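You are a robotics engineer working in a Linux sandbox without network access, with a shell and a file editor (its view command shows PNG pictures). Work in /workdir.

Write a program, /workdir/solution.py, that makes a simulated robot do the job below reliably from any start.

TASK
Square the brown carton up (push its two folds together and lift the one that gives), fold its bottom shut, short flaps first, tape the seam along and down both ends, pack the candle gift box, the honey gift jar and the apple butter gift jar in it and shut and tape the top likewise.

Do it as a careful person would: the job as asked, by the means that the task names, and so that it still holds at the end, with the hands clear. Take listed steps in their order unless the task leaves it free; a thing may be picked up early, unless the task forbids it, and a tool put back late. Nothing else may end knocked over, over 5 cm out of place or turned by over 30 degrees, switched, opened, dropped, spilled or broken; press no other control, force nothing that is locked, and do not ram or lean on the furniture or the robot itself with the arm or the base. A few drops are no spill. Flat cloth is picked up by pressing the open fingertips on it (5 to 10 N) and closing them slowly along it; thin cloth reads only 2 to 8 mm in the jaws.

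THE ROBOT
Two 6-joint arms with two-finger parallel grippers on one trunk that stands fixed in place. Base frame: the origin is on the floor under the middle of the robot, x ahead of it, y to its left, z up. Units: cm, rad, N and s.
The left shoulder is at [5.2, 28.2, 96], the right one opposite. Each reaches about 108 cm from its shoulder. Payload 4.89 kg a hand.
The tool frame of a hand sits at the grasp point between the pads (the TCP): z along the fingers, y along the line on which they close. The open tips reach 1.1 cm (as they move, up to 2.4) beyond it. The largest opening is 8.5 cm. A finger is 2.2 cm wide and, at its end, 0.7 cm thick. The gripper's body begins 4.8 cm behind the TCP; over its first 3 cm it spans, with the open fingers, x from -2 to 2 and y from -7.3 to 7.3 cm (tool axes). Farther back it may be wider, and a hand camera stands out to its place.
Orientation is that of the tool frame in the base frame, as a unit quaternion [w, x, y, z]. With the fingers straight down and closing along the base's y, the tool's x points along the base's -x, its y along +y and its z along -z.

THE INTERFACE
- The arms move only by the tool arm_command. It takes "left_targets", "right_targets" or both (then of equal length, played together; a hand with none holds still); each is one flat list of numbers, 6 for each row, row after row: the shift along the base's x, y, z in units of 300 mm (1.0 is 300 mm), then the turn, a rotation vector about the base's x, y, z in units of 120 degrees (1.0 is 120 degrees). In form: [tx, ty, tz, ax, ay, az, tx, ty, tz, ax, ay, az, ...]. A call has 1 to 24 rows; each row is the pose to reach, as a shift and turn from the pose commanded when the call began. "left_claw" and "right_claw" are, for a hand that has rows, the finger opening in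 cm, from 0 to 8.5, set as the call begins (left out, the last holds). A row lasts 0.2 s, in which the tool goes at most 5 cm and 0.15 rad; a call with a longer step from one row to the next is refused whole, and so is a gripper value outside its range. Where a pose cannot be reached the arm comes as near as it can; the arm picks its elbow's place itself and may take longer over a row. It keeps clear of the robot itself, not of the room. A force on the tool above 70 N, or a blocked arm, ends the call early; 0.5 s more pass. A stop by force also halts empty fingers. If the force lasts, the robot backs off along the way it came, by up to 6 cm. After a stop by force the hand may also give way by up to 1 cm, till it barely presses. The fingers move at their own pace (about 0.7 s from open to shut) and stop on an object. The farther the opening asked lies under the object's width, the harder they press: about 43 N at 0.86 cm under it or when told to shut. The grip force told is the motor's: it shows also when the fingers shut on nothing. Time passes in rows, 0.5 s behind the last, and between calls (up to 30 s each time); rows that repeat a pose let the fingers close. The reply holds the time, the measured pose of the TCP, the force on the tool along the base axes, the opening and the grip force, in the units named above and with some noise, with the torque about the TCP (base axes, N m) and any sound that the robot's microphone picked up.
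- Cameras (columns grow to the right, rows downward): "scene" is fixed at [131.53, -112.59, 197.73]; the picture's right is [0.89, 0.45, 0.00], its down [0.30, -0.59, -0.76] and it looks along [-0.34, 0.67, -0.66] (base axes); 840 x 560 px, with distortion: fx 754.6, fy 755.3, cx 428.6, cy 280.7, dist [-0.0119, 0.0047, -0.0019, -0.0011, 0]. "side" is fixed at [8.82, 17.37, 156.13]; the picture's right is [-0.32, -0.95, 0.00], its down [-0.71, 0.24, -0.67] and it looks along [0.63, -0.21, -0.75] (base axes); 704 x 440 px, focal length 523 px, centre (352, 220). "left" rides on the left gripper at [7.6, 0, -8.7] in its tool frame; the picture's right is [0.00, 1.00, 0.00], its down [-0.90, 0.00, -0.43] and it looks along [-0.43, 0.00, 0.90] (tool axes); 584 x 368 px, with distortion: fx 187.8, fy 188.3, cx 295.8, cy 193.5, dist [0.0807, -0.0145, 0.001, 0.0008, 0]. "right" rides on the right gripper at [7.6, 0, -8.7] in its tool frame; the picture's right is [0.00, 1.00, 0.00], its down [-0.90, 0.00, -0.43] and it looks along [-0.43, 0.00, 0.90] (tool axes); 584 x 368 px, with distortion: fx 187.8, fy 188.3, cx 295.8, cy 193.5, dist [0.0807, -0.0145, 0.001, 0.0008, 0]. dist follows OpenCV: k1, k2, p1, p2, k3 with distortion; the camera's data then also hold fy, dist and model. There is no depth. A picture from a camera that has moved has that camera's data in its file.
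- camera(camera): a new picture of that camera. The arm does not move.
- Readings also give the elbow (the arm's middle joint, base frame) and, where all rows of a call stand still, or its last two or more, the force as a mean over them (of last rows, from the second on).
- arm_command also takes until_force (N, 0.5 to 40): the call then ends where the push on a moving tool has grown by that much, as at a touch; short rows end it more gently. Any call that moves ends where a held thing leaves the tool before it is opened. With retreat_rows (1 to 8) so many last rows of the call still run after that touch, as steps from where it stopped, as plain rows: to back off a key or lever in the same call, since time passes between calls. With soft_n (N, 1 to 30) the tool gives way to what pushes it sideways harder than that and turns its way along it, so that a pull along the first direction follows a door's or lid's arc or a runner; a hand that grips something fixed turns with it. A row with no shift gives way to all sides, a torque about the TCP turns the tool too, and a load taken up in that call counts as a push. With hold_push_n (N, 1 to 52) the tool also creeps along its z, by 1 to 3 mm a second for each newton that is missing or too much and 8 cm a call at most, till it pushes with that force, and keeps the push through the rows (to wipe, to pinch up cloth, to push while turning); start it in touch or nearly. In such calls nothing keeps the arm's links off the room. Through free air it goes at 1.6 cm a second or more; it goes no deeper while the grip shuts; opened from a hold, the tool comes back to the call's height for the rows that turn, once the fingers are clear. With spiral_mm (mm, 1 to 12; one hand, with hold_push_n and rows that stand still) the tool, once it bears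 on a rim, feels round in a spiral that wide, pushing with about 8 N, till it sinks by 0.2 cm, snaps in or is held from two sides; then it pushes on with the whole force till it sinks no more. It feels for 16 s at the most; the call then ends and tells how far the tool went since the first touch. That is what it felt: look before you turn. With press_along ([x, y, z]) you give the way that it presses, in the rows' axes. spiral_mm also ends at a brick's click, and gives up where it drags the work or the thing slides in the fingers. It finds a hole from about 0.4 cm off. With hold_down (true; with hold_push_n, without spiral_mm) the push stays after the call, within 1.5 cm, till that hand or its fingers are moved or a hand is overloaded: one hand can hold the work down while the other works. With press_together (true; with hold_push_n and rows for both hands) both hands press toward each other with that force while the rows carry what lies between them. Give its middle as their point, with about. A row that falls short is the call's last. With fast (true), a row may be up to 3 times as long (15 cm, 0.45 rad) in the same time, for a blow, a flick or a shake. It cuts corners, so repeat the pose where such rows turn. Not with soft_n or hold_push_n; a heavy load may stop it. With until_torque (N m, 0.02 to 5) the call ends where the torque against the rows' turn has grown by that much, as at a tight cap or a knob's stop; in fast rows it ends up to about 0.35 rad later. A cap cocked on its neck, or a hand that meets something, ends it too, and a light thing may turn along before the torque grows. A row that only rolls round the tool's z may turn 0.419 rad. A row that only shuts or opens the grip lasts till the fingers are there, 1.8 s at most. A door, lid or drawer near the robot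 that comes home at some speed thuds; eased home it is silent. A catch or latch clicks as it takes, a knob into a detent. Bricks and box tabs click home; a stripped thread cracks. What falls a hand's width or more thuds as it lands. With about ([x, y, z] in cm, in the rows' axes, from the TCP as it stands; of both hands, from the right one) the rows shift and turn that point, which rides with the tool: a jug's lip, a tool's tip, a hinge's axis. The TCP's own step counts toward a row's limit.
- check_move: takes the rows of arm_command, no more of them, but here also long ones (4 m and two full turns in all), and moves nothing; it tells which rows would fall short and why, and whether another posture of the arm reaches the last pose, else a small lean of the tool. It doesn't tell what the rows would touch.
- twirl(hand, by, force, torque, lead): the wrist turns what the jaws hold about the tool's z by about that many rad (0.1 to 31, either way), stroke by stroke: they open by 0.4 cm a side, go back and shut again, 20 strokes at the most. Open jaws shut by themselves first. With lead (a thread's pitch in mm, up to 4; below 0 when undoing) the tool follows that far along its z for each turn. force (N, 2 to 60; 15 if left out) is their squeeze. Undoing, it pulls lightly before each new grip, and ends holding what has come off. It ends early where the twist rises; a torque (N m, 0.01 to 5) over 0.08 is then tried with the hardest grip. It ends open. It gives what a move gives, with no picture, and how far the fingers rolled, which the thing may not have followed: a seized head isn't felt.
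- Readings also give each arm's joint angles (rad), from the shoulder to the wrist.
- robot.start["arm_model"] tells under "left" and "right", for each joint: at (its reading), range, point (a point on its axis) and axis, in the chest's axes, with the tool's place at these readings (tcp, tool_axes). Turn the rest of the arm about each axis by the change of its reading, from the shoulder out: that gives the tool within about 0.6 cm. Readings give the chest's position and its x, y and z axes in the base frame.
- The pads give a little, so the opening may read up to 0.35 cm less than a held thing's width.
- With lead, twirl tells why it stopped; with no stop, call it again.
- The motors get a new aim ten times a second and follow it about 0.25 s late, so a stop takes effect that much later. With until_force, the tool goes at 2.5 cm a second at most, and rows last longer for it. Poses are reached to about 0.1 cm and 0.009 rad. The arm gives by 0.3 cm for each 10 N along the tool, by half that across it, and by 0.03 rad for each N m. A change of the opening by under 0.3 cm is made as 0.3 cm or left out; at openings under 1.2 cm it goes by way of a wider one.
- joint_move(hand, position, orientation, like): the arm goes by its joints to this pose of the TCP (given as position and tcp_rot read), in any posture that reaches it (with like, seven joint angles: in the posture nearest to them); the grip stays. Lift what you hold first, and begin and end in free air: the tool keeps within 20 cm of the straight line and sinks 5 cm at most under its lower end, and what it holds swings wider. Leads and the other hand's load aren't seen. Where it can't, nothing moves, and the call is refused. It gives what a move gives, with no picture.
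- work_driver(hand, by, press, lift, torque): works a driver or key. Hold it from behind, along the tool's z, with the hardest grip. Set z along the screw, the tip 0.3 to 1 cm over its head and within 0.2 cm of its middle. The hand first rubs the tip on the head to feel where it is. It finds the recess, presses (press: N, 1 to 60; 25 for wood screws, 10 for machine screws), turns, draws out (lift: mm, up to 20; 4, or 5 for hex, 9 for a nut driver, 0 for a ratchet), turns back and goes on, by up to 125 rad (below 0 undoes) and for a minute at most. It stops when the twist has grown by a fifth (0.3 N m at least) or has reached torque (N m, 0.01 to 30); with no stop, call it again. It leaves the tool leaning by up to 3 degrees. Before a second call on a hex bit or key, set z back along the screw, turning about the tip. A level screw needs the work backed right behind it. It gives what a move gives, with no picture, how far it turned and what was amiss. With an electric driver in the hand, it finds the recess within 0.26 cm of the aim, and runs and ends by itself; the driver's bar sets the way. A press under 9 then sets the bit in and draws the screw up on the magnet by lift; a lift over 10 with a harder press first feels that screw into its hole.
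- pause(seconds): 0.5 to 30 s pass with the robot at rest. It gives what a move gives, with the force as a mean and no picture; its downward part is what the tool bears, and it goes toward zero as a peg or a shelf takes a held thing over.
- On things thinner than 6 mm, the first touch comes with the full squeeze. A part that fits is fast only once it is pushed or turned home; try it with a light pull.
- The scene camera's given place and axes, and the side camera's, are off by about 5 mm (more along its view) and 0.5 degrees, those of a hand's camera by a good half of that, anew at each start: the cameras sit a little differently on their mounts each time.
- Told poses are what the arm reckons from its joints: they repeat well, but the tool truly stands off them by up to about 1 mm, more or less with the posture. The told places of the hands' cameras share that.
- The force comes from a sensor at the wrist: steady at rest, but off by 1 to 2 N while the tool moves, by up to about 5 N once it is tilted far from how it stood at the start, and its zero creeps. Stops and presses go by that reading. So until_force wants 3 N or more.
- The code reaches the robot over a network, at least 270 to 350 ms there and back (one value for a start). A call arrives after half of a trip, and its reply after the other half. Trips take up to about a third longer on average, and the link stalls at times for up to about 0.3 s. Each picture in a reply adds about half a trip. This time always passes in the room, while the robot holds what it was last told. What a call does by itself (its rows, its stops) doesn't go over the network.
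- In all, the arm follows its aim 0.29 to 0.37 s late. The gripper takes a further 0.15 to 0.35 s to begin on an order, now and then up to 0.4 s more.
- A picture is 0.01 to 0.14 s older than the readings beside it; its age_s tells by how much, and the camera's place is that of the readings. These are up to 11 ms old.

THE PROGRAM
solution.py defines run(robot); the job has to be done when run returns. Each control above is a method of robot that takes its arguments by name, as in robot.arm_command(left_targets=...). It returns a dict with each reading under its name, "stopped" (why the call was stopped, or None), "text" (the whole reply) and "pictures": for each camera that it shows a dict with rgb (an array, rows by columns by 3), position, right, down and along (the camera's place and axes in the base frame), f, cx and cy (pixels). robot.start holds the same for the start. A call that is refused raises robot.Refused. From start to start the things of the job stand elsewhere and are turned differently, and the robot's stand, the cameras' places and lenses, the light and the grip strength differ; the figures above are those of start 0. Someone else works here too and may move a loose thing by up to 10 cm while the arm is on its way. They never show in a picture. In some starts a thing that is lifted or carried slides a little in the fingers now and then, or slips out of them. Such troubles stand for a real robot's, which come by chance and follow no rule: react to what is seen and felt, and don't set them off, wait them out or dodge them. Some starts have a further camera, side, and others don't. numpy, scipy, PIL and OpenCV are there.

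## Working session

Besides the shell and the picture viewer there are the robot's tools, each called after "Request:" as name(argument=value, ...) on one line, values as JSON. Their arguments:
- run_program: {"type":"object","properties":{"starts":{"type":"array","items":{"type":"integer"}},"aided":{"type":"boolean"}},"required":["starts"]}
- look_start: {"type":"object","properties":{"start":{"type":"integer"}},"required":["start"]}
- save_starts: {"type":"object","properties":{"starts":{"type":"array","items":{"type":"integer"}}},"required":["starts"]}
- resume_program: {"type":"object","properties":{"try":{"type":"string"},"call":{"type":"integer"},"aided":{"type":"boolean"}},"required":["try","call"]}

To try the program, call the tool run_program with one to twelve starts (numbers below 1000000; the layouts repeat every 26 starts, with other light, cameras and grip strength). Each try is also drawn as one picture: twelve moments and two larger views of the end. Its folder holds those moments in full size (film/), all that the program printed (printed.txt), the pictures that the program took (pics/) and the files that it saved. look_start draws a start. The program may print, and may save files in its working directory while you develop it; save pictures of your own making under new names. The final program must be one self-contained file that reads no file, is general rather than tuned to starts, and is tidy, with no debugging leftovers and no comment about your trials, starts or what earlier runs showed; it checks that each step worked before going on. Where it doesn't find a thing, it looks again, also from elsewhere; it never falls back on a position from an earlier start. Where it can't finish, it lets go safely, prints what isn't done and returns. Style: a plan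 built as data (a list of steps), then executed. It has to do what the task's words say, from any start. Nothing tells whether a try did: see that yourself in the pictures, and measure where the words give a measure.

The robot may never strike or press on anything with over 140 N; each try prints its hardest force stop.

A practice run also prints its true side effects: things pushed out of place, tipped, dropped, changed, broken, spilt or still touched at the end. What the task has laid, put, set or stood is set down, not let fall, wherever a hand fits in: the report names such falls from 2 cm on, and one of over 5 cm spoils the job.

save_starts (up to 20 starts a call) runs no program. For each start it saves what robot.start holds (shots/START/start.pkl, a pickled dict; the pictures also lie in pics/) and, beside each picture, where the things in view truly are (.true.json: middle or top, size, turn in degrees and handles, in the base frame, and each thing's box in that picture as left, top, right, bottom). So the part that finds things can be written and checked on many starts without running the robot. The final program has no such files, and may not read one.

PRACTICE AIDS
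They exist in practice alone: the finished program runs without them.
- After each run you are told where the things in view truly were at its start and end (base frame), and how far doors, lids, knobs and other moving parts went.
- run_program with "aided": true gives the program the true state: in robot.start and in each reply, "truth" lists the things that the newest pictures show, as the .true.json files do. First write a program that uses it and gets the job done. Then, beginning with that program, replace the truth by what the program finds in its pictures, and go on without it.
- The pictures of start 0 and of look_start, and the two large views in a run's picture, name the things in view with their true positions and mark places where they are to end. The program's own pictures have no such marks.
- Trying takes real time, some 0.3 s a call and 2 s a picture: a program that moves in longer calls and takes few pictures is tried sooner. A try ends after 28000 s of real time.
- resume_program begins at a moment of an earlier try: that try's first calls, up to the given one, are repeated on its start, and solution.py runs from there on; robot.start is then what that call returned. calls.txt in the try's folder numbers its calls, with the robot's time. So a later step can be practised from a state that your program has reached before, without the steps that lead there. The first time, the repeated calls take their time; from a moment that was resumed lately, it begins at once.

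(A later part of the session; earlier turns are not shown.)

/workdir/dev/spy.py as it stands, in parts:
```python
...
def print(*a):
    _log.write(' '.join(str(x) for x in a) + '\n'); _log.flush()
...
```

Request:
run_program(starts=[246,247,248,249,250,251,252,253,254,255,259,264])

```text
start 246: the program ran to its end; ended at 1176 s after 465 calls; force stops 0; side effects: none; picture: runs/123_start246/film.png
truly, at the start (base frame, cm): brown carton middle [80.4, -20.7, 74.2], turned -45.0 degrees; candle gift box middle [57.2, -8.6, 75.6], turned 62.0 degrees; brown carton inside top [76.8, -24.1, 81.8], turned -45.0 degrees; honey gift jar middle [65.4, 2.9, 77.0], turned 42.0 degrees; apple butter gift jar middle [43.9, -3.4, 77.0], turned -16.0 degrees; brown carton back bottom flap middle [84.2, -37.9, 75.1], turned to 0.0 degrees (shut 90.0, open 0.0); brown carton front bottom flap middle [73.7, -27.3, 74.2], turned to 0.0 degrees (shut 90.0, open 0.0); brown carton left bottom flap middle [71.5, -24.5, 74.8], turned to 0.0 degrees (shut 90.0, open 0.0); brown carton right bottom flap middle [86.9, -40.2, 74.4], turned to -0.0 degrees (shut 90.0, open 0.0); brown carton back wall middle [90.9, -31.4, 75.1], turned to 178.0 degrees (shut 90.0, open 0.0)
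truly, at the end (base frame, cm): brown carton middle [70.9, -4.3, 79.7], turned -45.0 degrees; candle gift box middle [70.0, -13.8, 76.3], turned -133.0 degrees; brown carton inside top [65.5, -9.7, 74.8], turned -45.0 degrees; honey gift jar middle [67.9, -6.9, 77.4], turned 110.0 degrees; apple butter gift jar middle [63.3, -11.7, 77.4], turned -109.0 degrees; brown carton back top flap middle [63.0, -12.7, 85.3], turned to 90.4 degrees (shut 90.0, open 0.0); brown carton right top flap middle [70.8, -15.1, 84.7], turned to 93.2 degrees (shut 90.0, open 0.0); brown carton back wall middle [60.3, -15.4, 79.7], turned to 91.3 degrees (shut 90.0, open 0.0); brown carton right wall middle [73.6, -17.7, 79.7], turned to 88.7 degrees (shut 90.0, open 0.0); brown carton front top flap middle [68.2, -7.0, 85.3], turned to 90.4 degrees (shut 90.0, open 0.0); brown carton left top flap middle [60.5, -4.6, 84.8], turned to 91.1 degrees (shut 90.0, open 0.0)
truly, parts that move: brown carton back bottom flap turns from 90 (shut) to 0 (open) degrees: 0 at the start, 0 to 90.4 on the way, 90 at the end; brown carton front bottom flap turns from 90 (shut) to 0 (open) degrees: 0 at the start, 0 to 90.4 on the way, 90 at the end; brown carton left bottom flap turns from 90 (shut) to 0 (open) degrees: 0 at the start, 0 to 154.3 on the way, 90.6 at the end; brown carton right bottom flap turns from 90 (shut) to 0 (open) degrees: -0 at the start, -0.1 to 146.8 on the way, 89.7 at the end; brown carton back wall turns from 90 (shut) to 0 (open) degrees: 178 at the start, 46.5 to 178 on the way, 91.3 at the end; brown carton right wall turns from 90 (shut) to 0 (open) degrees: 2 at the start, 2 to 133.5 on the way, 88.7 at the end; brown carton right top flap turns from 90 (shut) to 0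 (open) degrees: -0 at the start, -0 to 153.5 on the way, 93.2 at the end; brown carton back top flap turns from 90 (shut) to 0 (open) degrees: 0 at the start, -80.1 to 90.5 on the way, 90.4 at the end
clear the way: the honey gift jar is no longer under the hand
The carton is packed and taped.

start 247: the program ran to its end; ended at 1318 s after 487 calls; force stops 0; side effects: none; picture: runs/123_start247/film.png
truly, at the start (base frame, cm): brown carton middle [36.3, -54.7, 74.2], turned -90.0 degrees; candle gift box middle [60.2, -21.0, 75.6], turned -92.0 degrees; brown carton inside top [31.3, -54.7, 81.8], turned -90.0 degrees; honey gift jar middle [47.4, -32.5, 77.0], turned 12.0 degrees; apple butter gift jar middle [38.7, -28.5, 77.0], turned 140.0 degrees; brown carton left top flap middle [45.3, -51.2, 74.8], turned to 0.0 degrees (shut 90.0, open 0.0); brown carton front top flap middle [45.7, -54.8, 74.2], turned to 0.0 degrees (shut 90.0, open 0.0); brown carton back top flap middle [45.6, -69.8, 75.1], turned to 0.0 degrees (shut 90.0, open 0.0); brown carton right top flap middle [45.2, -73.3, 74.4], turned to -0.0 degrees (shut 90.0, open 0.0); brown carton left wall middle [36.3, -51.2, 74.8], turned to 2.0 degrees (shut 90.0, open 0.0); brown carton back wall middle [36.2, -69.7, 75.1], turned to 178.0 degrees (shut 90.0, open 0.0); brown carton right wall middle [36.2, -73.3, 74.4], turned to 2.0 degrees (shut 90.0, open 0.0); leaflet middle [87.2, -64.4, 87.3], turned -82.0 degrees; brown carton left bottom flap middle [27.3, -51.2, 74.8], turned to 0.0 degrees (shut 90.0, open 0.0); brown carton front bottom flap middle [26.9, -54.7, 74.2], turned to 0.0 degrees (shut 90.0, open 0.0); brown carton back bottom flap middle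 [26.9, -69.7, 75.1], turned to 0.0 degrees (shut 90.0, open 0.0)
truly, at the end (base frame, cm): brown carton middle [62.0, -13.0, 79.7], turned -56.0 degrees; candle gift box middle [59.1, -21.7, 76.3], turned -145.0 degrees; brown carton inside top [55.6, -17.3, 74.8], turned -56.0 degrees; honey gift jar middle [58.0, -14.7, 77.4], turned 46.0 degrees; apple butter gift jar middle [52.7, -18.5, 77.4], turned 15.0 degrees; brown carton right top flap middle [59.7, -23.6, 84.9], turned to 90.1 degrees (shut 90.0, open 0.0); brown carton back top flap middle [52.6, -19.7, 85.3], turned to 90.3 degrees (shut 90.0, open 0.0); brown carton right wall middle [61.9, -26.7, 79.7], turned to 88.8 degrees (shut 90.0, open 0.0); brown carton back wall middle [49.4, -21.8, 79.7], turned to 91.2 degrees (shut 90.0, open 0.0); brown carton front top flap middle [58.8, -15.1, 85.3], turned to 90.3 degrees (shut 90.0, open 0.0); brown carton left top flap middle [51.7, -11.2, 84.8], turned to 91.4 degrees (shut 90.0, open 0.0); brown carton back bottom flap middle [52.6, -19.7, 74.2], turned to 90.0 degrees (shut 90.0, open 0.0); brown carton front bottom flap middle [58.8, -15.1, 74.2], turned to 90.0 degrees (shut 90.0, open 0.0); brown carton left wall middle [49.5, -8.1, 79.7], turned to 88.8 degrees (shut 90.0, open 0.0)
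truly, parts that move: brown carton left top flap turns from 90 (shut) to 0 (open) degrees: 0 at the start, 0 to 150.6 on the way, 91.4 at the end; brown carton front top flap turns from 90 (shut) to 0 (open) degrees: 0 at the start, -80.7 to 90.3 on the way, 90.3 at the end; brown carton back top flap turns from 90 (shut) to 0 (open) degrees: 0 at the start, -78.5 to 90.3 on the way, 90.3 at the end; brown carton right top flap turns from 90 (shut) to 0 (open) degrees: -0 at the start, -0 to 147.5 on the way, 90.1 at the end; brown carton left wall turns from 90 (shut) to 0 (open) degrees: 2 at the start, 2 to 134.2 on the way, 88.8 at the end; brown carton back wall turns from 90 (shut) to 0 (open) degrees: 178 at the start, 45.8 to 178 on the way, 91.2 at the end; brown carton right wall turns from 90 (shut) to 0 (open) degrees: 2 at the start, 2 to 134.2 on the way, 88.8 at the end; brown carton left bottom flap turns from 90 (shut) to 0 (open) degrees: 0 at the start, 0 to 146 on the way, 89.7 at the end
The carton is packed and taped.

start 248: the program ran to its end; ended at 1221 s after 461 calls; force stops 0; side effects: none; picture: runs/123_start248/film.png
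truly, at the start (base frame, cm): brown carton middle [75.4, -15.4, 74.2], turned 32.0 degrees; candle gift box middle [68.3, 13.6, 75.6], turned 100.0 degrees; brown carton inside top [78.1, -19.6, 81.8], turned 32.0 degrees; honey gift jar middle [37.7, 12.0, 77.0], turned 108.0 degrees; apple butter gift jar middle [59.9, -4.2, 77.0], turned -141.0 degrees; brown carton left top flap middle [67.6, -9.7, 74.8], turned to 0.0 degrees (shut 90.0, open 0.0); brown carton left wall middle [72.4, -17.3, 74.8], turned to 2.0 degrees (shut 90.0, open 0.0); brown carton front top flap middle [70.4, -7.5, 74.2], turned to 0.0 degrees (shut 90.0, open 0.0); brown carton left bottom flap middle [77.3, -24.9, 74.8], turned to 0.0 degrees (shut 90.0, open 0.0); brown carton front bottom flap middle [80.4, -23.4, 74.2], turned to 0.0 degrees (shut 90.0, open 0.0)
truly, at the end (base frame, cm): brown carton middle [72.3, -1.3, 79.7], turned -48.0 degrees; candle gift box middle [70.5, -11.2, 76.3], turned -136.0 degrees; brown carton inside top [66.6, -6.4, 74.8], turned -48.0 degrees; honey gift jar middle [68.9, -4.1, 77.4], turned 171.0 degrees; apple butter gift jar middle [63.9, -8.5, 77.4], turned 101.0 degrees; brown carton back top flap middle [64.0, -9.2, 85.3], turned to 90.4 degrees (shut 90.0, open 0.0); brown carton right top flap middle [71.6, -12.0, 84.8], turned to 91.9 degrees (shut 90.0, open 0.0); brown carton back wall middle [61.1, -11.8, 79.7], turned to 91.3 degrees (shut 90.0, open 0.0); brown carton right wall middle [74.2, -14.8, 79.7], turned to 88.7 degrees (shut 90.0, open 0.0)
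truly, parts that move: brown carton left top flap turns from 90 (shut) to 0 (open) degrees: 0 at the start, 0 to 147.7 on the way, 90.8 at the end; brown carton left wall turns from 90 (shut) to 0 (open) degrees: 2 at the start, 2 to 133.7 on the way, 88.7 at the end; brown carton front top flap turns from 90 (shut) to 0 (open) degrees: 0 at the start, -77.7 to 90.4 on the way, 90.3 at the end; brown carton left bottom flap turns from 90 (shut) to 0 (open) degrees: 0 at the start, 0 to 147.2 on the way, 89.7 at the end; brown carton front bottom flap turns from 90 (shut) to 0 (open) degrees: 0 at the start, 0 to 90.4 on the way, 90 at the end; brown carton back bottom flap turns from 90 (shut) to 0 (open) degrees: 0 at the start, 0 to 90.4 on the way, 90 at the end; brown carton back top flap turns from 90 (shut) to 0 (open) degrees: 0 at the start, -81.1 to 90.4 on the way, 90.4 at the end; brown carton back wall turns from 90 (shut) to 0 (open) degrees: 178 at the start, 46.3 to 178 on the way, 91.3 at the end
The carton is packed and taped.

start 249: the program ran to its end; ended at 1196 s after 458 calls; force stops 0; side effects: none; picture: runs/123_start249/film.png
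truly, at the start (base frame, cm): brown carton middle [76.9, 4.9, 74.2], turned -40.0 degrees; candle gift box middle [61.6, 18.7, 75.6], turned 27.0 degrees; brown carton inside top [73.7, 1.1, 81.8], turned -40.0 degrees; honey gift jar middle [51.9, 1.9, 77.0], turned -176.0 degrees; apple butter gift jar middle [51.0, 13.4, 77.0], turned -29.0 degrees; brown carton back bottom flap middle [82.3, -12.0, 75.1], turned to 0.0 degrees (shut 90.0, open 0.0); brown carton right bottom flap middle [85.3, -13.9, 74.4], turned to -0.0 degrees (shut 90.0, open 0.0); brown carton front bottom flap middle [70.9, -2.3, 74.2], turned to 0.0 degrees (shut 90.0, open 0.0); brown carton left top flap middle [80.0, 14.0, 74.8], turned to 0.0 degrees (shut 90.0, open 0.0); brown carton left bottom flap middle [68.4, 0.3, 74.8], turned to 0.0 degrees (shut 90.0, open 0.0); brown carton left wall middle [74.2, 7.1, 74.8], turned to 2.0 degrees (shut 90.0, open 0.0); brown carton front top flap middle [82.9, 12.1, 74.2], turned to 0.0 degrees (shut 90.0, open 0.0); brown carton back wall middle [88.4, -4.8, 75.1], turned to 178.0 degrees (shut 90.0, open 0.0); brown carton right wall middle [91.1, -7.0, 74.4], turned to 2.0 degrees (shut 90.0, open 0.0)
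truly, at the end (base frame, cm): brown carton middle [72.1, -1.9, 79.7], turned -49.0 degrees; candle gift box middle [70.6, -11.3, 76.3], turned -137.0 degrees; brown carton inside top [66.4, -6.9, 74.8], turned -49.0 degrees; honey gift jar middle [68.9, -4.3, 77.4], turned -114.0 degrees; apple butter gift jar middle [64.1, -8.5, 77.4], turned -128.0 degrees; brown carton back top flap middle [63.7, -9.7, 85.3], turned to 90.3 degrees (shut 90.0, open 0.0); brown carton right top flap middle [71.3, -12.7, 84.9], turned to 91.0 degrees (shut 90.0, open 0.0); brown carton back wall middle [60.8, -12.2, 79.7], turned to 91.4 degrees (shut 90.0, open 0.0); brown carton right wall middle [73.8, -15.5, 79.7], turned to 88.6 degrees (shut 90.0, open 0.0)
truly, parts that move: brown carton back bottom flap turns from 90 (shut) to 0 (open) degrees: 0 at the start, 0 to 90.5 on the way, 90 at the end; brown carton right bottom flap turns from 90 (shut) to 0 (open) degrees: -0 at the start, -0.1 to 155.6 on the way, 89.7 at the end; brown carton front bottom flap turns from 90 (shut) to 0 (open) degrees: 0 at the start, 0 to 90.4 on the way, 90 at the end; brown carton left top flap turns from 90 (shut) to 0 (open) degrees: 0 at the start, 0 to 147.1 on the way, 90 at the end; brown carton left bottom flap turns from 90 (shut) to 0 (open) degrees: 0 at the start, 0 to 145.5 on the way, 89.7 at the end; brown carton left wall turns from 90 (shut) to 0 (open) degrees: 2 at the start, 2 to 133.6 on the way, 88.6 at the end; brown carton front top flap turns from 90 (shut) to 0 (open) degrees: 0 at the start, -80.7 to 90.4 on the way, 90.3 at the end; brown carton back wall turns from 90 (shut) to 0 (open) degrees: 178 at the start, 46.4 to 178 on the way, 91.4 at the end
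The carton is packed and taped.

start 250: the program ran to its end; ended at 1238 s after 482 calls; force stops 0; side effects: none; picture: runs/123_start250/film.png
truly, at the start (base frame, cm): brown carton middle [73.4, -11.1, 74.2], turned 16.0 degrees; candle gift box middle [65.1, 15.1, 75.6], turned 74.0 degrees; brown carton inside top [74.8, -15.8, 81.8], turned 16.0 degrees; honey gift jar middle [51.4, -3.1, 77.0], turned -9.0 degrees; apple butter gift jar middle [44.4, 3.8, 77.0], turned 86.0 degrees; brown carton left bottom flap middle [72.6, -20.7, 74.8], turned to 0.0 degrees (shut 90.0, open 0.0); brown carton left top flap middle [67.5, -3.4, 74.8], turned to 0.0 degrees (shut 90.0, open 0.0); brown carton front top flap middle [70.7, -2.1, 74.2], turned to 0.0 degrees (shut 90.0, open 0.0); brown carton left wall middle [70.0, -12.1, 74.8], turned to 2.0 degrees (shut 90.0, open 0.0); brown carton front bottom flap middle [76.0, -20.1, 74.2], turned to 0.0 degrees (shut 90.0, open 0.0); brown carton back top flap middle [85.1, 2.2, 75.1], turned to 0.0 degrees (shut 90.0, open 0.0); brown carton back wall middle [87.8, -6.8, 75.1], turned to 178.0 degrees (shut 90.0, open 0.0)
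truly, at the end (base frame, cm): brown carton middle [71.9, -2.4, 79.7], turned -48.0 degrees; candle gift box middle [70.4, -12.0, 76.3], turned 44.0 degrees; honey gift jar middle [68.5, -5.2, 77.4], turned 67.0 degrees; brown carton back top flap middle [63.5, -10.4, 85.3], turned to 90.3 degrees (shut 90.0, open 0.0); brown carton right top flap middle [71.1, -13.2, 84.8], turned to 92.0 degrees (shut 90.0, open 0.0); brown carton back wall middle [60.7, -12.9, 79.7], turned to 91.6 degrees (shut 90.0, open 0.0); brown carton right wall middle [73.7, -16.0, 79.7], turned to 88.4 degrees (shut 90.0, open 0.0)
truly, parts that move: brown carton left bottom flap turns from 90 (shut) to 0 (open) degrees: 0 at the start, 0 to 154.9 on the way, 91.2 at the end; brown carton left top flap turns from 90 (shut) to 0 (open) degrees: 0 at the start, 0 to 146.7 on the way, 90.3 at the end; brown carton front top flap turns from 90 (shut) to 0 (open) degrees: 0 at the start, -80.3 to 90.4 on the way, 90.3 at the end; brown carton left wall turns from 90 (shut) to 0 (open) degrees: 2 at the start, 2 to 133.9 on the way, 88.4 at the end; brown carton front bottom flap turns from 90 (shut) to 0 (open) degrees: 0 at the start, 0 to 90.5 on the way, 90 at the end; brown carton back top flap turns from 90 (shut) to 0 (open) degrees: 0 at the start, -78.7 to 90.4 on the way, 90.3 at the end; brown carton back wall turns from 90 (shut) to 0 (open) degrees: 178 at the start, 46.1 to 178 on the way, 91.6 at the end; brown carton back bottom flap turns from 90 (shut) to 0 (open) degrees: 0 at the start, 0 to 90.4 on the way, 90 at the end
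clear the way: the honey gift jar is no longer under the hand
The carton is packed and taped.

start 251: the program ran to its end; ended at 1198 s after 448 calls; force stops 0; side effects: none; picture: runs/123_start251/film.png
truly, at the start (base frame, cm): brown carton middle [77.2, -8.2, 74.2], turned -56.0 degrees; candle gift box middle [53.6, 16.3, 75.6], turned -88.0 degrees; brown carton inside top [73.1, -10.9, 81.8], turned -56.0 degrees; honey gift jar middle [43.5, 8.3, 77.0], turned -163.0 degrees; apple butter gift jar middle [64.2, 10.2, 77.0], turned -156.0 degrees; brown carton left bottom flap middle [67.8, -10.3, 74.8], turned to 0.0 degrees (shut 90.0, open 0.0); brown carton front bottom flap middle [69.4, -13.4, 74.2], turned to 0.0 degrees (shut 90.0, open 0.0); brown carton back bottom flap middle [77.8, -25.8, 75.1], turned to 0.0 degrees (shut 90.0, open 0.0); brown carton left wall middle [75.2, -5.3, 74.8], turned to 2.0 degrees (shut 90.0, open 0.0); brown carton right bottom flap middle [80.1, -28.5, 74.4], turned to -0.0 degrees (shut 90.0, open 0.0); brown carton back wall middle [85.6, -20.6, 75.1], turned to 178.0 degrees (shut 90.0, open 0.0); brown carton right wall middle [87.6, -23.5, 74.4], turned to 2.0 degrees (shut 90.0, open 0.0); brown carton left top flap middle [82.7, -0.2, 74.8], turned to 0.0 degrees (shut 90.0, open 0.0); brown carton front top flap middle [85.0, -2.9, 74.2], turned to 0.0 degrees (shut 90.0, open 0.0)
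truly, at the end (base frame, cm): brown carton middle [71.3, -2.2, 79.7], turned -47.0 degrees; candle gift box middle [69.7, -11.3, 76.3], turned -137.0 degrees; brown carton inside top [65.7, -7.4, 74.8], turned -47.0 degrees; honey gift jar middle [68.0, -4.5, 77.4], turned -100.0 degrees; apple butter gift jar middle [62.6, -9.3, 77.4], turned 88.0 degrees; brown carton back top flap middle [63.0, -10.1, 85.3], turned to 90.3 degrees (shut 90.0, open 0.0); brown carton right top flap middle [70.7, -12.9, 84.9], turned to 90.0 degrees (shut 90.0, open 0.0); brown carton back wall middle [60.2, -12.7, 79.7], turned to 90.9 degrees (shut 90.0, open 0.0); brown carton right wall middle [73.3, -15.7, 79.7], turned to 89.1 degrees (shut 90.0, open 0.0)
truly, parts that move: brown carton left bottom flap turns from 90 (shut) to 0 (open) degrees: 0 at the start, 0 to 148.1 on the way, 89.7 at the end; brown carton front bottom flap turns from 90 (shut) to 0 (open) degrees: 0 at the start, 0 to 90.4 on the way, 90 at the end; brown carton back bottom flap turns from 90 (shut) to 0 (open) degrees: 0 at the start, 0 to 90.4 on the way, 90 at the end; brown carton left wall turns from 90 (shut) to 0 (open) degrees: 2 at the start, 2 to 134 on the way, 89.1 at the end; brown carton right bottom flap turns from 90 (shut) to 0 (open) degrees: -0 at the start, -0 to 151.9 on the way, 89.7 at the end; brown carton back wall turns from 90 (shut) to 0 (open) degrees: 178 at the start, 46 to 178 on the way, 90.9 at the end; brown carton right wall turns from 90 (shut) to 0 (open) degrees: 2 at the start, 2 to 134 on the way, 89.1 at the end; brown carton left top flap turns from 90 (shut) to 0 (open) degrees: 0 at the start, 0 to 151.2 on the way, 91.8 at the end
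The carton is packed and taped.

start 252: the program ran to its end; ended at 1120 s after 437 calls; force stops 0; side effects: none; picture: runs/123_start252/film.png
truly, at the start (base frame, cm): brown carton middle [72.0, -9.8, 74.2], turned -39.0 degrees; candle gift box middle [52.3, 15.0, 75.6], turned 80.0 degrees; brown carton inside top [68.8, -13.6, 81.8], turned -39.0 degrees; honey gift jar middle [37.5, 8.6, 77.0], turned 74.0 degrees; apple butter gift jar middle [46.7, 2.0, 77.0], turned -151.0 degrees; brown carton left bottom flap middle [63.6, -14.5, 74.8], turned to 0.0 degrees (shut 90.0, open 0.0); brown carton front bottom flap middle [66.0, -17.0, 74.2], turned to 0.0 degrees (shut 90.0, open 0.0); brown carton back bottom flap middle [77.6, -26.5, 75.1], turned to 0.0 degrees (shut 90.0, open 0.0); brown carton left wall middle [69.3, -7.5, 74.8], turned to 2.0 degrees (shut 90.0, open 0.0); brown carton right bottom flap middle [80.6, -28.5, 74.4], turned to -0.0 degrees (shut 90.0, open 0.0); brown carton back wall middle [83.6, -19.3, 75.1], turned to 178.0 degrees (shut 90.0, open 0.0); brown carton right wall middle [86.3, -21.5, 74.4], turned to 2.0 degrees (shut 90.0, open 0.0); brown carton left top flap middle [75.0, -0.6, 74.8], turned to 0.0 degrees (shut 90.0, open 0.0); brown carton front top flap middle [77.9, -2.5, 74.2], turned to 0.0 degrees (shut 90.0, open 0.0); brown carton back top flap middle [89.5, -12.0, 75.1], turned to 0.0 degrees (shut 90.0, open 0.0); brown carton right top flap middle [92.0, -14.6, 74.4], turned to -0.0 degrees (shut 90.0, open 0.0)
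truly, at the end (base frame, cm): brown carton middle [71.7, -3.3, 79.7], turned -48.0 degrees; candle gift box middle [70.3, -12.8, 76.3], turned -136.0 degrees; brown carton inside top [66.0, -8.5, 74.8], turned -48.0 degrees; honey gift jar middle [68.5, -5.8, 77.4], turned 137.0 degrees; apple butter gift jar middle [63.3, -10.5, 77.4], turned 112.0 degrees; brown carton back top flap middle [63.3, -11.3, 85.3], turned to 90.3 degrees (shut 90.0, open 0.0); brown carton right top flap middle [71.0, -14.1, 84.8], turned to 91.9 degrees (shut 90.0, open 0.0); brown carton back wall middle [60.5, -13.9, 79.7], turned to 91.3 degrees (shut 90.0, open 0.0); brown carton right wall middle [73.6, -16.9, 79.7], turned to 88.7 degrees (shut 90.0, open 0.0); brown carton front top flap middle [68.8, -5.9, 85.3], turned to 90.3 degrees (shut 90.0, open 0.0)
truly, parts that move: brown carton left bottom flap turns from 90 (shut) to 0 (open) degrees: 0 at the start, 0 to 153.2 on the way, 90.2 at the end; brown carton front bottom flap turns from 90 (shut) to 0 (open) degrees: 0 at the start, 0 to 90.5 on the way, 90 at the end; brown carton back bottom flap turns from 90 (shut) to 0 (open) degrees: 0 at the start, 0 to 90.4 on the way, 90 at the end; brown carton left wall turns from 90 (shut) to 0 (open) degrees: 2 at the start, 2 to 133.2 on the way, 88.7 at the end; brown carton right bottom flap turns from 90 (shut) to 0 (open) degrees: -0 at the start, -0 to 147.1 on the way, 89.7 at the end; brown carton back wall turns from 90 (shut) to 0 (open) degrees: 178 at the start, 46.8 to 178 on the way, 91.3 at the end; brown carton right wall turns from 90 (shut) to 0 (open) degrees: 2 at the start, 2 to 133.2 on the way, 88.7 at the end; brown carton left top flap turns from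 90 (shut) to 0 (open) degrees: 0 at the start, 0 to 147 on the way, 90.4 at the end
The carton is packed and taped.

start 253: the program ran to its end; ended at 1204 s after 456 calls; force stops 0; side effects: none; picture: runs/123_start253/film.png
truly, at the start (base frame, cm): brown carton middle [74.1, -10.8, 74.2], turned -8.0 degrees; candle gift box middle [65.9, 26.8, 75.6], turned -51.0 degrees; brown carton inside top [73.5, -15.7, 81.8], turned -8.0 degrees; honey gift jar middle [62.3, 5.5, 77.0], turned 119.0 degrees; apple butter gift jar middle [50.5, 13.0, 77.0], turned -155.0 degrees; brown carton left bottom flap middle [69.5, -19.3, 74.8], turned to 0.0 degrees (shut 90.0, open 0.0); brown carton front bottom flap middle [72.9, -20.1, 74.2], turned to 0.0 degrees (shut 90.0, open 0.0); brown carton left wall middle [70.6, -10.4, 74.8], turned to 2.0 degrees (shut 90.0, open 0.0); brown carton left top flap middle [71.8, -1.4, 74.8], turned to 0.0 degrees (shut 90.0, open 0.0); brown carton front top flap middle [75.4, -1.5, 74.2], turned to 0.0 degrees (shut 90.0, open 0.0)
truly, at the end (base frame, cm): brown carton middle [71.5, -2.7, 79.7], turned -48.0 degrees; candle gift box middle [69.9, -12.2, 76.3], turned 43.0 degrees; brown carton inside top [65.8, -7.9, 74.8], turned -48.0 degrees; honey gift jar middle [68.0, -5.3, 77.4], turned -160.0 degrees; apple butter gift jar middle [62.9, -9.8, 77.4], turned 88.0 degrees; brown carton back top flap middle [63.0, -10.6, 85.3], turned to 90.3 degrees (shut 90.0, open 0.0); brown carton right top flap middle [70.8, -13.4, 84.8], turned to 91.6 degrees (shut 90.0, open 0.0); brown carton back wall middle [60.2, -13.2, 79.7], turned to 90.7 degrees (shut 90.0, open 0.0); brown carton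 right wall middle [73.4, -16.2, 79.7], turned to 89.3 degrees (shut 90.0, open 0.0)
truly, parts that move: brown carton left bottom flap turns from 90 (shut) to 0 (open) degrees: 0 at the start, 0 to 147.1 on the way, 89.7 at the end; brown carton front bottom flap turns from 90 (shut) to 0 (open) degrees: 0 at the start, 0 to 90.5 on the way, 90 at the end; brown carton left wall turns from 90 (shut) to 0 (open) degrees: 2 at the start, 2 to 133.7 on the way, 89.3 at the end; brown carton left top flap turns from 90 (shut) to 0 (open) degrees: 0 at the start, 0 to 148.4 on the way, 91.1 at the end; brown carton front top flap turns from 90 (shut) to 0 (open) degrees: 0 at the start, -80.8 to 90.4 on the way, 90.4 at the end; brown carton back bottom flap turns from 90 (shut) to 0 (open) degrees: 0 at the start, 0 to 90.5 on the way, 90 at the end; brown carton back wall turns from 90 (shut) to 0 (open) degrees: 178 at the start, 46.3 to 178 on the way, 90.7 at the end; brown carton back top flap turns from 90 (shut) to 0 (open) degrees: 0 at the start, -78.5 to 90.4 on the way, 90.3 at the end
The carton is packed and taped.

start 254: the program ran to its end; ended at 1178 s after 463 calls; force stops 0; side effects: none; picture: runs/123_start254/film.png
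truly, at the start (base frame, cm): brown carton middle [76.7, -18.7, 74.2], turned -45.0 degrees; candle gift box middle [64.8, 11.7, 75.6], turned 151.0 degrees; brown carton inside top [73.2, -22.2, 81.8], turned -45.0 degrees; honey gift jar middle [75.9, 4.7, 77.0], turned 125.0 degrees; apple butter gift jar middle [63.5, -0.8, 77.0], turned 89.0 degrees; brown carton left bottom flap middle [67.9, -22.6, 74.8], turned to 0.0 degrees (shut 90.0, open 0.0); brown carton front bottom flap middle [70.1, -25.4, 74.2], turned to 0.0 degrees (shut 90.0, open 0.0); brown carton left wall middle [74.2, -16.3, 74.8], turned to 2.0 degrees (shut 90.0, open 0.0); brown carton back bottom flap middle [80.7, -36.0, 75.1], turned to 0.0 degrees (shut 90.0, open 0.0); brown carton left top flap middle [80.6, -9.9, 74.8], turned to 0.0 degrees (shut 90.0, open 0.0); brown carton right bottom flap middle [83.4, -38.2, 74.4], turned to -0.0 degrees (shut 90.0, open 0.0)
truly, at the end (base frame, cm): brown carton middle [70.8, -3.8, 79.7], turned -46.0 degrees; candle gift box middle [69.8, -12.6, 76.3], turned -135.0 degrees; brown carton inside top [65.3, -9.1, 74.8], turned -46.0 degrees; honey gift jar middle [67.7, -5.9, 77.4], turned -109.0 degrees; apple butter gift jar middle [62.7, -10.8, 77.4], turned -27.0 degrees; brown carton back top flap middle [62.7, -12.0, 85.3], turned to 90.2 degrees (shut 90.0, open 0.0); brown carton right top flap middle [70.5, -14.5, 84.9], turned to 90.4 degrees (shut 90.0, open 0.0); brown carton back wall middle [60.0, -14.7, 79.7], turned to 91.0 degrees (shut 90.0, open 0.0); brown carton right wall middle [73.2, -17.2, 79.7], turned to 89.0 degrees (shut 90.0, open 0.0); brown carton front top flap middle [68.1, -6.4, 85.3], turned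 to 90.3 degrees (shut 90.0, open 0.0); brown carton left top flap middle [60.3, -3.9, 84.8], turned to 91.2 degrees (shut 90.0, open 0.0)
truly, parts that move: brown carton left bottom flap turns from 90 (shut) to 0 (open) degrees: 0 at the start, 0 to 152.8 on the way, 90 at the end; brown carton front bottom flap turns from 90 (shut) to 0 (open) degrees: 0 at the start, 0 to 90.5 on the way, 90 at the end; brown carton left wall turns from 90 (shut) to 0 (open) degrees: 2 at the start, 2 to 133.1 on the way, 89 at the end; brown carton back bottom flap turns from 90 (shut) to 0 (open) degrees: 0 at the start, 0 to 90.4 on the way, 90 at the end; brown carton left top flap turns from 90 (shut) to 0 (open) degrees: 0 at the start, 0 to 150.3 on the way, 91.2 at the end; brown carton right bottom flap turns from 90 (shut) to 0 (open) degrees: -0 at the start, -0 to 145.8 on the way, 89.7 at the end; brown carton right wall turns from 90 (shut) to 0 (open) degrees: 2 at the start, 2 to 133.1 on the way, 89 at the end; brown carton back wall turns from 90 (shut) to 0 (open) degrees: 178 at the start, 46.9 to 178 on the way, 91 at the end
The carton is packed and taped.

start 255: the program ran to its end; ended at 1211 s after 460 calls; force stops 0; side effects: none; picture: runs/123_start255/film.png
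truly, at the start (base frame, cm): brown carton middle [75.1, -7.6, 74.2], turned -32.0 degrees; candle gift box middle [46.5, 1.1, 75.6], turned -67.0 degrees; brown carton inside top [72.5, -11.8, 81.8], turned -32.0 degrees; honey gift jar middle [63.6, 24.0, 77.0], turned -42.0 degrees; apple butter gift jar middle [52.0, 9.4, 77.0], turned 129.0 degrees; brown carton front bottom flap middle [70.1, -15.5, 74.2], turned to 0.0 degrees (shut 90.0, open 0.0); brown carton back bottom flap middle [82.7, -23.5, 75.1], turned to 0.0 degrees (shut 90.0, open 0.0); brown carton left bottom flap middle [67.3, -13.3, 74.8], turned to 0.0 degrees (shut 90.0, open 0.0); brown carton back wall middle [87.8, -15.6, 75.1], turned to 178.0 degrees (shut 90.0, open 0.0); brown carton left wall middle [72.2, -5.7, 74.8], turned to 2.0 degrees (shut 90.0, open 0.0); brown carton left top flap middle [77.0, 1.9, 74.8], turned to 0.0 degrees (shut 90.0, open 0.0); brown carton front top flap middle [80.2, 0.3, 74.2], turned to 0.0 degrees (shut 90.0, open 0.0); brown carton back top flap middle [92.8, -7.7, 75.1], turned to 0.0 degrees (shut 90.0, open 0.0)
truly, at the end (base frame, cm): brown carton middle [71.7, -2.3, 79.7], turned -46.0 degrees; candle gift box middle [70.3, -11.9, 76.3], turned 45.0 degrees; brown carton inside top [66.1, -7.6, 74.8], turned -46.0 degrees; honey gift jar middle [68.3, -4.8, 77.4], turned 2.0 degrees; apple butter gift jar middle [63.6, -9.3, 77.4], turned -29.0 degrees; brown carton back top flap middle [63.3, -10.3, 85.3], turned to 90.3 degrees (shut 90.0, open 0.0); brown carton right top flap middle [71.2, -12.9, 84.8], turned to 92.0 degrees (shut 90.0, open 0.0); brown carton back wall middle [60.6, -12.9, 79.7], turned to 90.0 degrees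 (shut 90.0, open 0.0); brown carton right wall middle [73.8, -15.7, 79.7], turned to 90.0 degrees (shut 90.0, open 0.0)
truly, parts that move: brown carton front bottom flap turns from 90 (shut) to 0 (open) degrees: 0 at the start, 0 to 90.4 on the way, 90 at the end; brown carton back bottom flap turns from 90 (shut) to 0 (open) degrees: 0 at the start, 0 to 90.4 on the way, 90 at the end; brown carton left bottom flap turns from 90 (shut) to 0 (open) degrees: 0 at the start, 0 to 149 on the way, 89.7 at the end; brown carton back wall turns from 90 (shut) to 0 (open) degrees: 178 at the start, 45.8 to 178 on the way, 90 at the end; brown carton left wall turns from 90 (shut) to 0 (open) degrees: 2 at the start, 2 to 134.2 on the way, 90 at the end; brown carton left top flap turns from 90 (shut) to 0 (open) degrees: 0 at the start, 0 to 147.1 on the way, 90.5 at the end; brown carton front top flap turns from 90 (shut) to 0 (open) degrees: 0 at the start, -80 to 90.4 on the way, 90.3 at the end; brown carton back top flap turns from 90 (shut) to 0 (open) degrees: 0 at the start, -78.1 to 90.4 on the way, 90.3 at the end
The carton is packed and taped.

start 259: the program ran to its end; ended at 1461 s after 553 calls; force stops 0; side effects: none; picture: runs/123_start259/film.png
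truly, at the start (base frame, cm): brown carton middle [82.4, -13.8, 74.2], turned -56.0 degrees; candle gift box middle [82.5, 15.8, 75.6], turned -37.0 degrees; brown carton inside top [78.3, -16.5, 81.8], turned -56.0 degrees; honey gift jar middle [63.2, -3.2, 77.0], turned -34.0 degrees; apple butter gift jar middle [66.0, 6.6, 77.0], turned -51.0 degrees; brown carton back bottom flap middle [83.1, -31.4, 75.1], turned to 0.0 degrees (shut 90.0, open 0.0); brown carton front bottom flap middle [74.6, -19.0, 74.2], turned to 0.0 degrees (shut 90.0, open 0.0); brown carton left bottom flap middle [73.0, -15.9, 74.8], turned to 0.0 degrees (shut 90.0, open 0.0); brown carton right bottom flap middle [85.4, -34.1, 74.4], turned to -0.0 degrees (shut 90.0, open 0.0); brown carton back wall middle [90.8, -26.1, 75.1], turned to 178.0 degrees (shut 90.0, open 0.0); brown carton left wall middle [80.4, -10.9, 74.8], turned to 2.0 degrees (shut 90.0, open 0.0); brown carton right wall middle [92.8, -29.1, 74.4], turned to 2.0 degrees (shut 90.0, open 0.0); brown carton left top flap middle [87.8, -5.8, 74.8], turned to 0.0 degrees (shut 90.0, open 0.0); brown carton back top flap middle [98.6, -20.9, 75.1], turned to 0.0 degrees (shut 90.0, open 0.0); brown carton front top flap middle [90.1, -8.5, 74.2], turned to 0.0 degrees (shut 90.0, open 0.0); brown carton right top flap middle [100.2, -24.0, 74.4], turned to -0.0 degrees (shut 90.0, open 0.0)
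truly, at the end (base frame, cm): brown carton middle [71.2, -2.4, 79.7], turned -47.0 degrees; candle gift box middle [69.8, -11.2, 76.3], turned 45.0 degrees; brown carton inside top [65.6, -7.6, 74.8], turned -47.0 degrees; honey gift jar middle [68.0, -4.4, 77.4], turned 30.0 degrees; apple butter gift jar middle [62.4, -9.6, 77.4], turned 114.0 degrees; brown carton back top flap middle [62.9, -10.4, 85.3], turned to 90.3 degrees (shut 90.0, open 0.0); brown carton right top flap middle [70.7, -13.1, 84.9], turned to 90.1 degrees (shut 90.0, open 0.0); brown carton back wall middle [60.1, -13.0, 79.7], turned to 90.7 degrees (shut 90.0, open 0.0); brown carton right wall middle [73.3, -15.8, 79.7], turned to 89.3 degrees (shut 90.0, open 0.0)
truly, parts that move: brown carton back bottom flap turns from 90 (shut) to 0 (open) degrees: 0 at the start, 0 to 90.4 on the way, 90 at the end; brown carton front bottom flap turns from 90 (shut) to 0 (open) degrees: 0 at the start, 0 to 90.4 on the way, 90 at the end; brown carton left bottom flap turns from 90 (shut) to 0 (open) degrees: 0 at the start, 0 to 149 on the way, 89.7 at the end; brown carton right bottom flap turns from 90 (shut) to 0 (open) degrees: -0 at the start, -0.1 to 150.6 on the way, 89.7 at the end; brown carton back wall turns from 90 (shut) to 0 (open) degrees: 178 at the start, 45.6 to 178 on the way, 90.7 at the end; brown carton left wall turns from 90 (shut) to 0 (open) degrees: 2 at the start, 2 to 134.4 on the way, 89.3 at the end; brown carton right wall turns from 90 (shut) to 0 (open) degrees: 2 at the start, 2 to 134.4 on the way, 89.3 at the end; brown carton left top flap turns from 90 (shut) to 0 (open) degrees: 0 at the start, 0 to 152.6 on the way, 92.7 at the end
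The carton is packed and taped.

start 264: the program ran to its end; ended at 1413 s after 520 calls; force stops 0; side effects: none; picture: runs/123_start264/film.png
truly, at the start (base frame, cm): brown carton middle [38.5, -50.5, 74.2], turned -88.0 degrees; candle gift box middle [45.9, -13.2, 75.6], turned -161.0 degrees; brown carton inside top [33.5, -50.7, 81.8], turned -88.0 degrees; honey gift jar middle [47.9, -29.1, 77.0], turned 128.0 degrees; apple butter gift jar middle [35.1, -27.9, 77.0], turned 146.0 degrees; brown carton back wall middle [39.0, -65.5, 75.1], turned to 178.0 degrees (shut 90.0, open 0.0); brown carton back top flap middle [48.4, -65.2, 75.1], turned to 0.0 degrees (shut 90.0, open 0.0); brown carton right wall middle [39.2, -69.0, 74.4], turned to 2.0 degrees (shut 90.0, open 0.0); brown carton back bottom flap middle [29.7, -65.9, 75.1], turned to 0.0 degrees (shut 90.0, open 0.0); brown carton left wall middle [38.4, -47.0, 74.8], turned to 2.0 degrees (shut 90.0, open 0.0); brown carton right top flap middle [48.1, -68.7, 74.4], turned to -0.0 degrees (shut 90.0, open 0.0); brown carton front top flap middle [47.9, -50.2, 74.2], turned to 0.0 degrees (shut 90.0, open 0.0); brown carton left top flap middle [47.4, -46.7, 74.8], turned to 0.0 degrees (shut 90.0, open 0.0); brown carton right bottom flap middle [30.2, -69.4, 74.4], turned to -0.0 degrees (shut 90.0, open 0.0); brown carton front bottom flap middle [29.1, -50.9, 74.2], turned to 0.0 degrees (shut 90.0, open 0.0); brown carton left bottom flap middle [29.4, -47.4, 74.8], turned to 0.0 degrees (shut 90.0, open 0.0)
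truly, at the end (base frame, cm): brown carton middle [62.2, -8.8, 79.7], turned -55.0 degrees; candle gift box middle [59.5, -18.2, 76.3], turned -143.0 degrees; brown carton inside top [55.9, -13.2, 74.8], turned -55.0 degrees; brown carton right top flap middle [60.2, -19.5, 84.9], turned to 90.8 degrees (shut 90.0, open 0.0); brown carton back top flap middle [53.0, -15.8, 85.3], turned to 90.3 degrees (shut 90.0, open 0.0); brown carton right wall middle [62.5, -22.5, 79.7], turned to 88.2 degrees (shut 90.0, open 0.0); brown carton back wall middle [49.9, -18.0, 79.7], turned to 91.8 degrees (shut 90.0, open 0.0); brown carton front top flap middle [59.0, -11.0, 85.3], turned to 90.3 degrees (shut 90.0, open 0.0); leaflet middle [74.7, -66.3, 87.3], turned -81.0 degrees; brown carton left top flap middle [51.9, -7.3, 84.9], turned to 90.0 degrees (shut 90.0, open 0.0); brown carton back bottom flap middle [53.0, -15.8, 74.2], turned to 90.0 degrees (shut 90.0, open 0.0)
truly, parts that move: brown carton back wall turns from 90 (shut) to 0 (open) degrees: 178 at the start, 46.6 to 178 on the way, 91.8 at the end; brown carton back top flap turns from 90 (shut) to 0 (open) degrees: 0 at the start, -80.4 to 90.4 on the way, 90.3 at the end; brown carton right wall turns from 90 (shut) to 0 (open) degrees: 2 at the start, 2 to 133.4 on the way, 88.2 at the end; brown carton back bottom flap turns from 90 (shut) to 0 (open) degrees: 0 at the start, 0 to 90.4 on the way, 90 at the end; brown carton left wall turns from 90 (shut) to 0 (open) degrees: 2 at the start, 2 to 133.4 on the way, 88.2 at the end; brown carton right top flap turns from 90 (shut) to 0 (open) degrees: -0 at the start, -0 to 149.6 on the way, 90.8 at the end; brown carton front top flap turns from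 90 (shut) to 0 (open) degrees: 0 at the start, -79 to 90.3 on the way, 90.3 at the end; brown carton left top flap turns from 90 (shut) to 0 (open) degrees: 0 at the start, 0 to 147.8 on the way, 90 at the end
pack the honey gift jar: the honey gift jar has slipped from the right hand
The carton is packed and taped.
```

```bash
cd /workdir && cp solution.py tmp/solution_123.py && python3 tmp/ends2.py 123_start && python3 -c "
import cv2
for n in ('bot','top','in'):
    im=cv2.imread('tmp/%s.png'%n); print(im.shape)"
```

```text
(1040, 1500, 3)
(1040, 1500, 3)
(780, 1280, 3)
```

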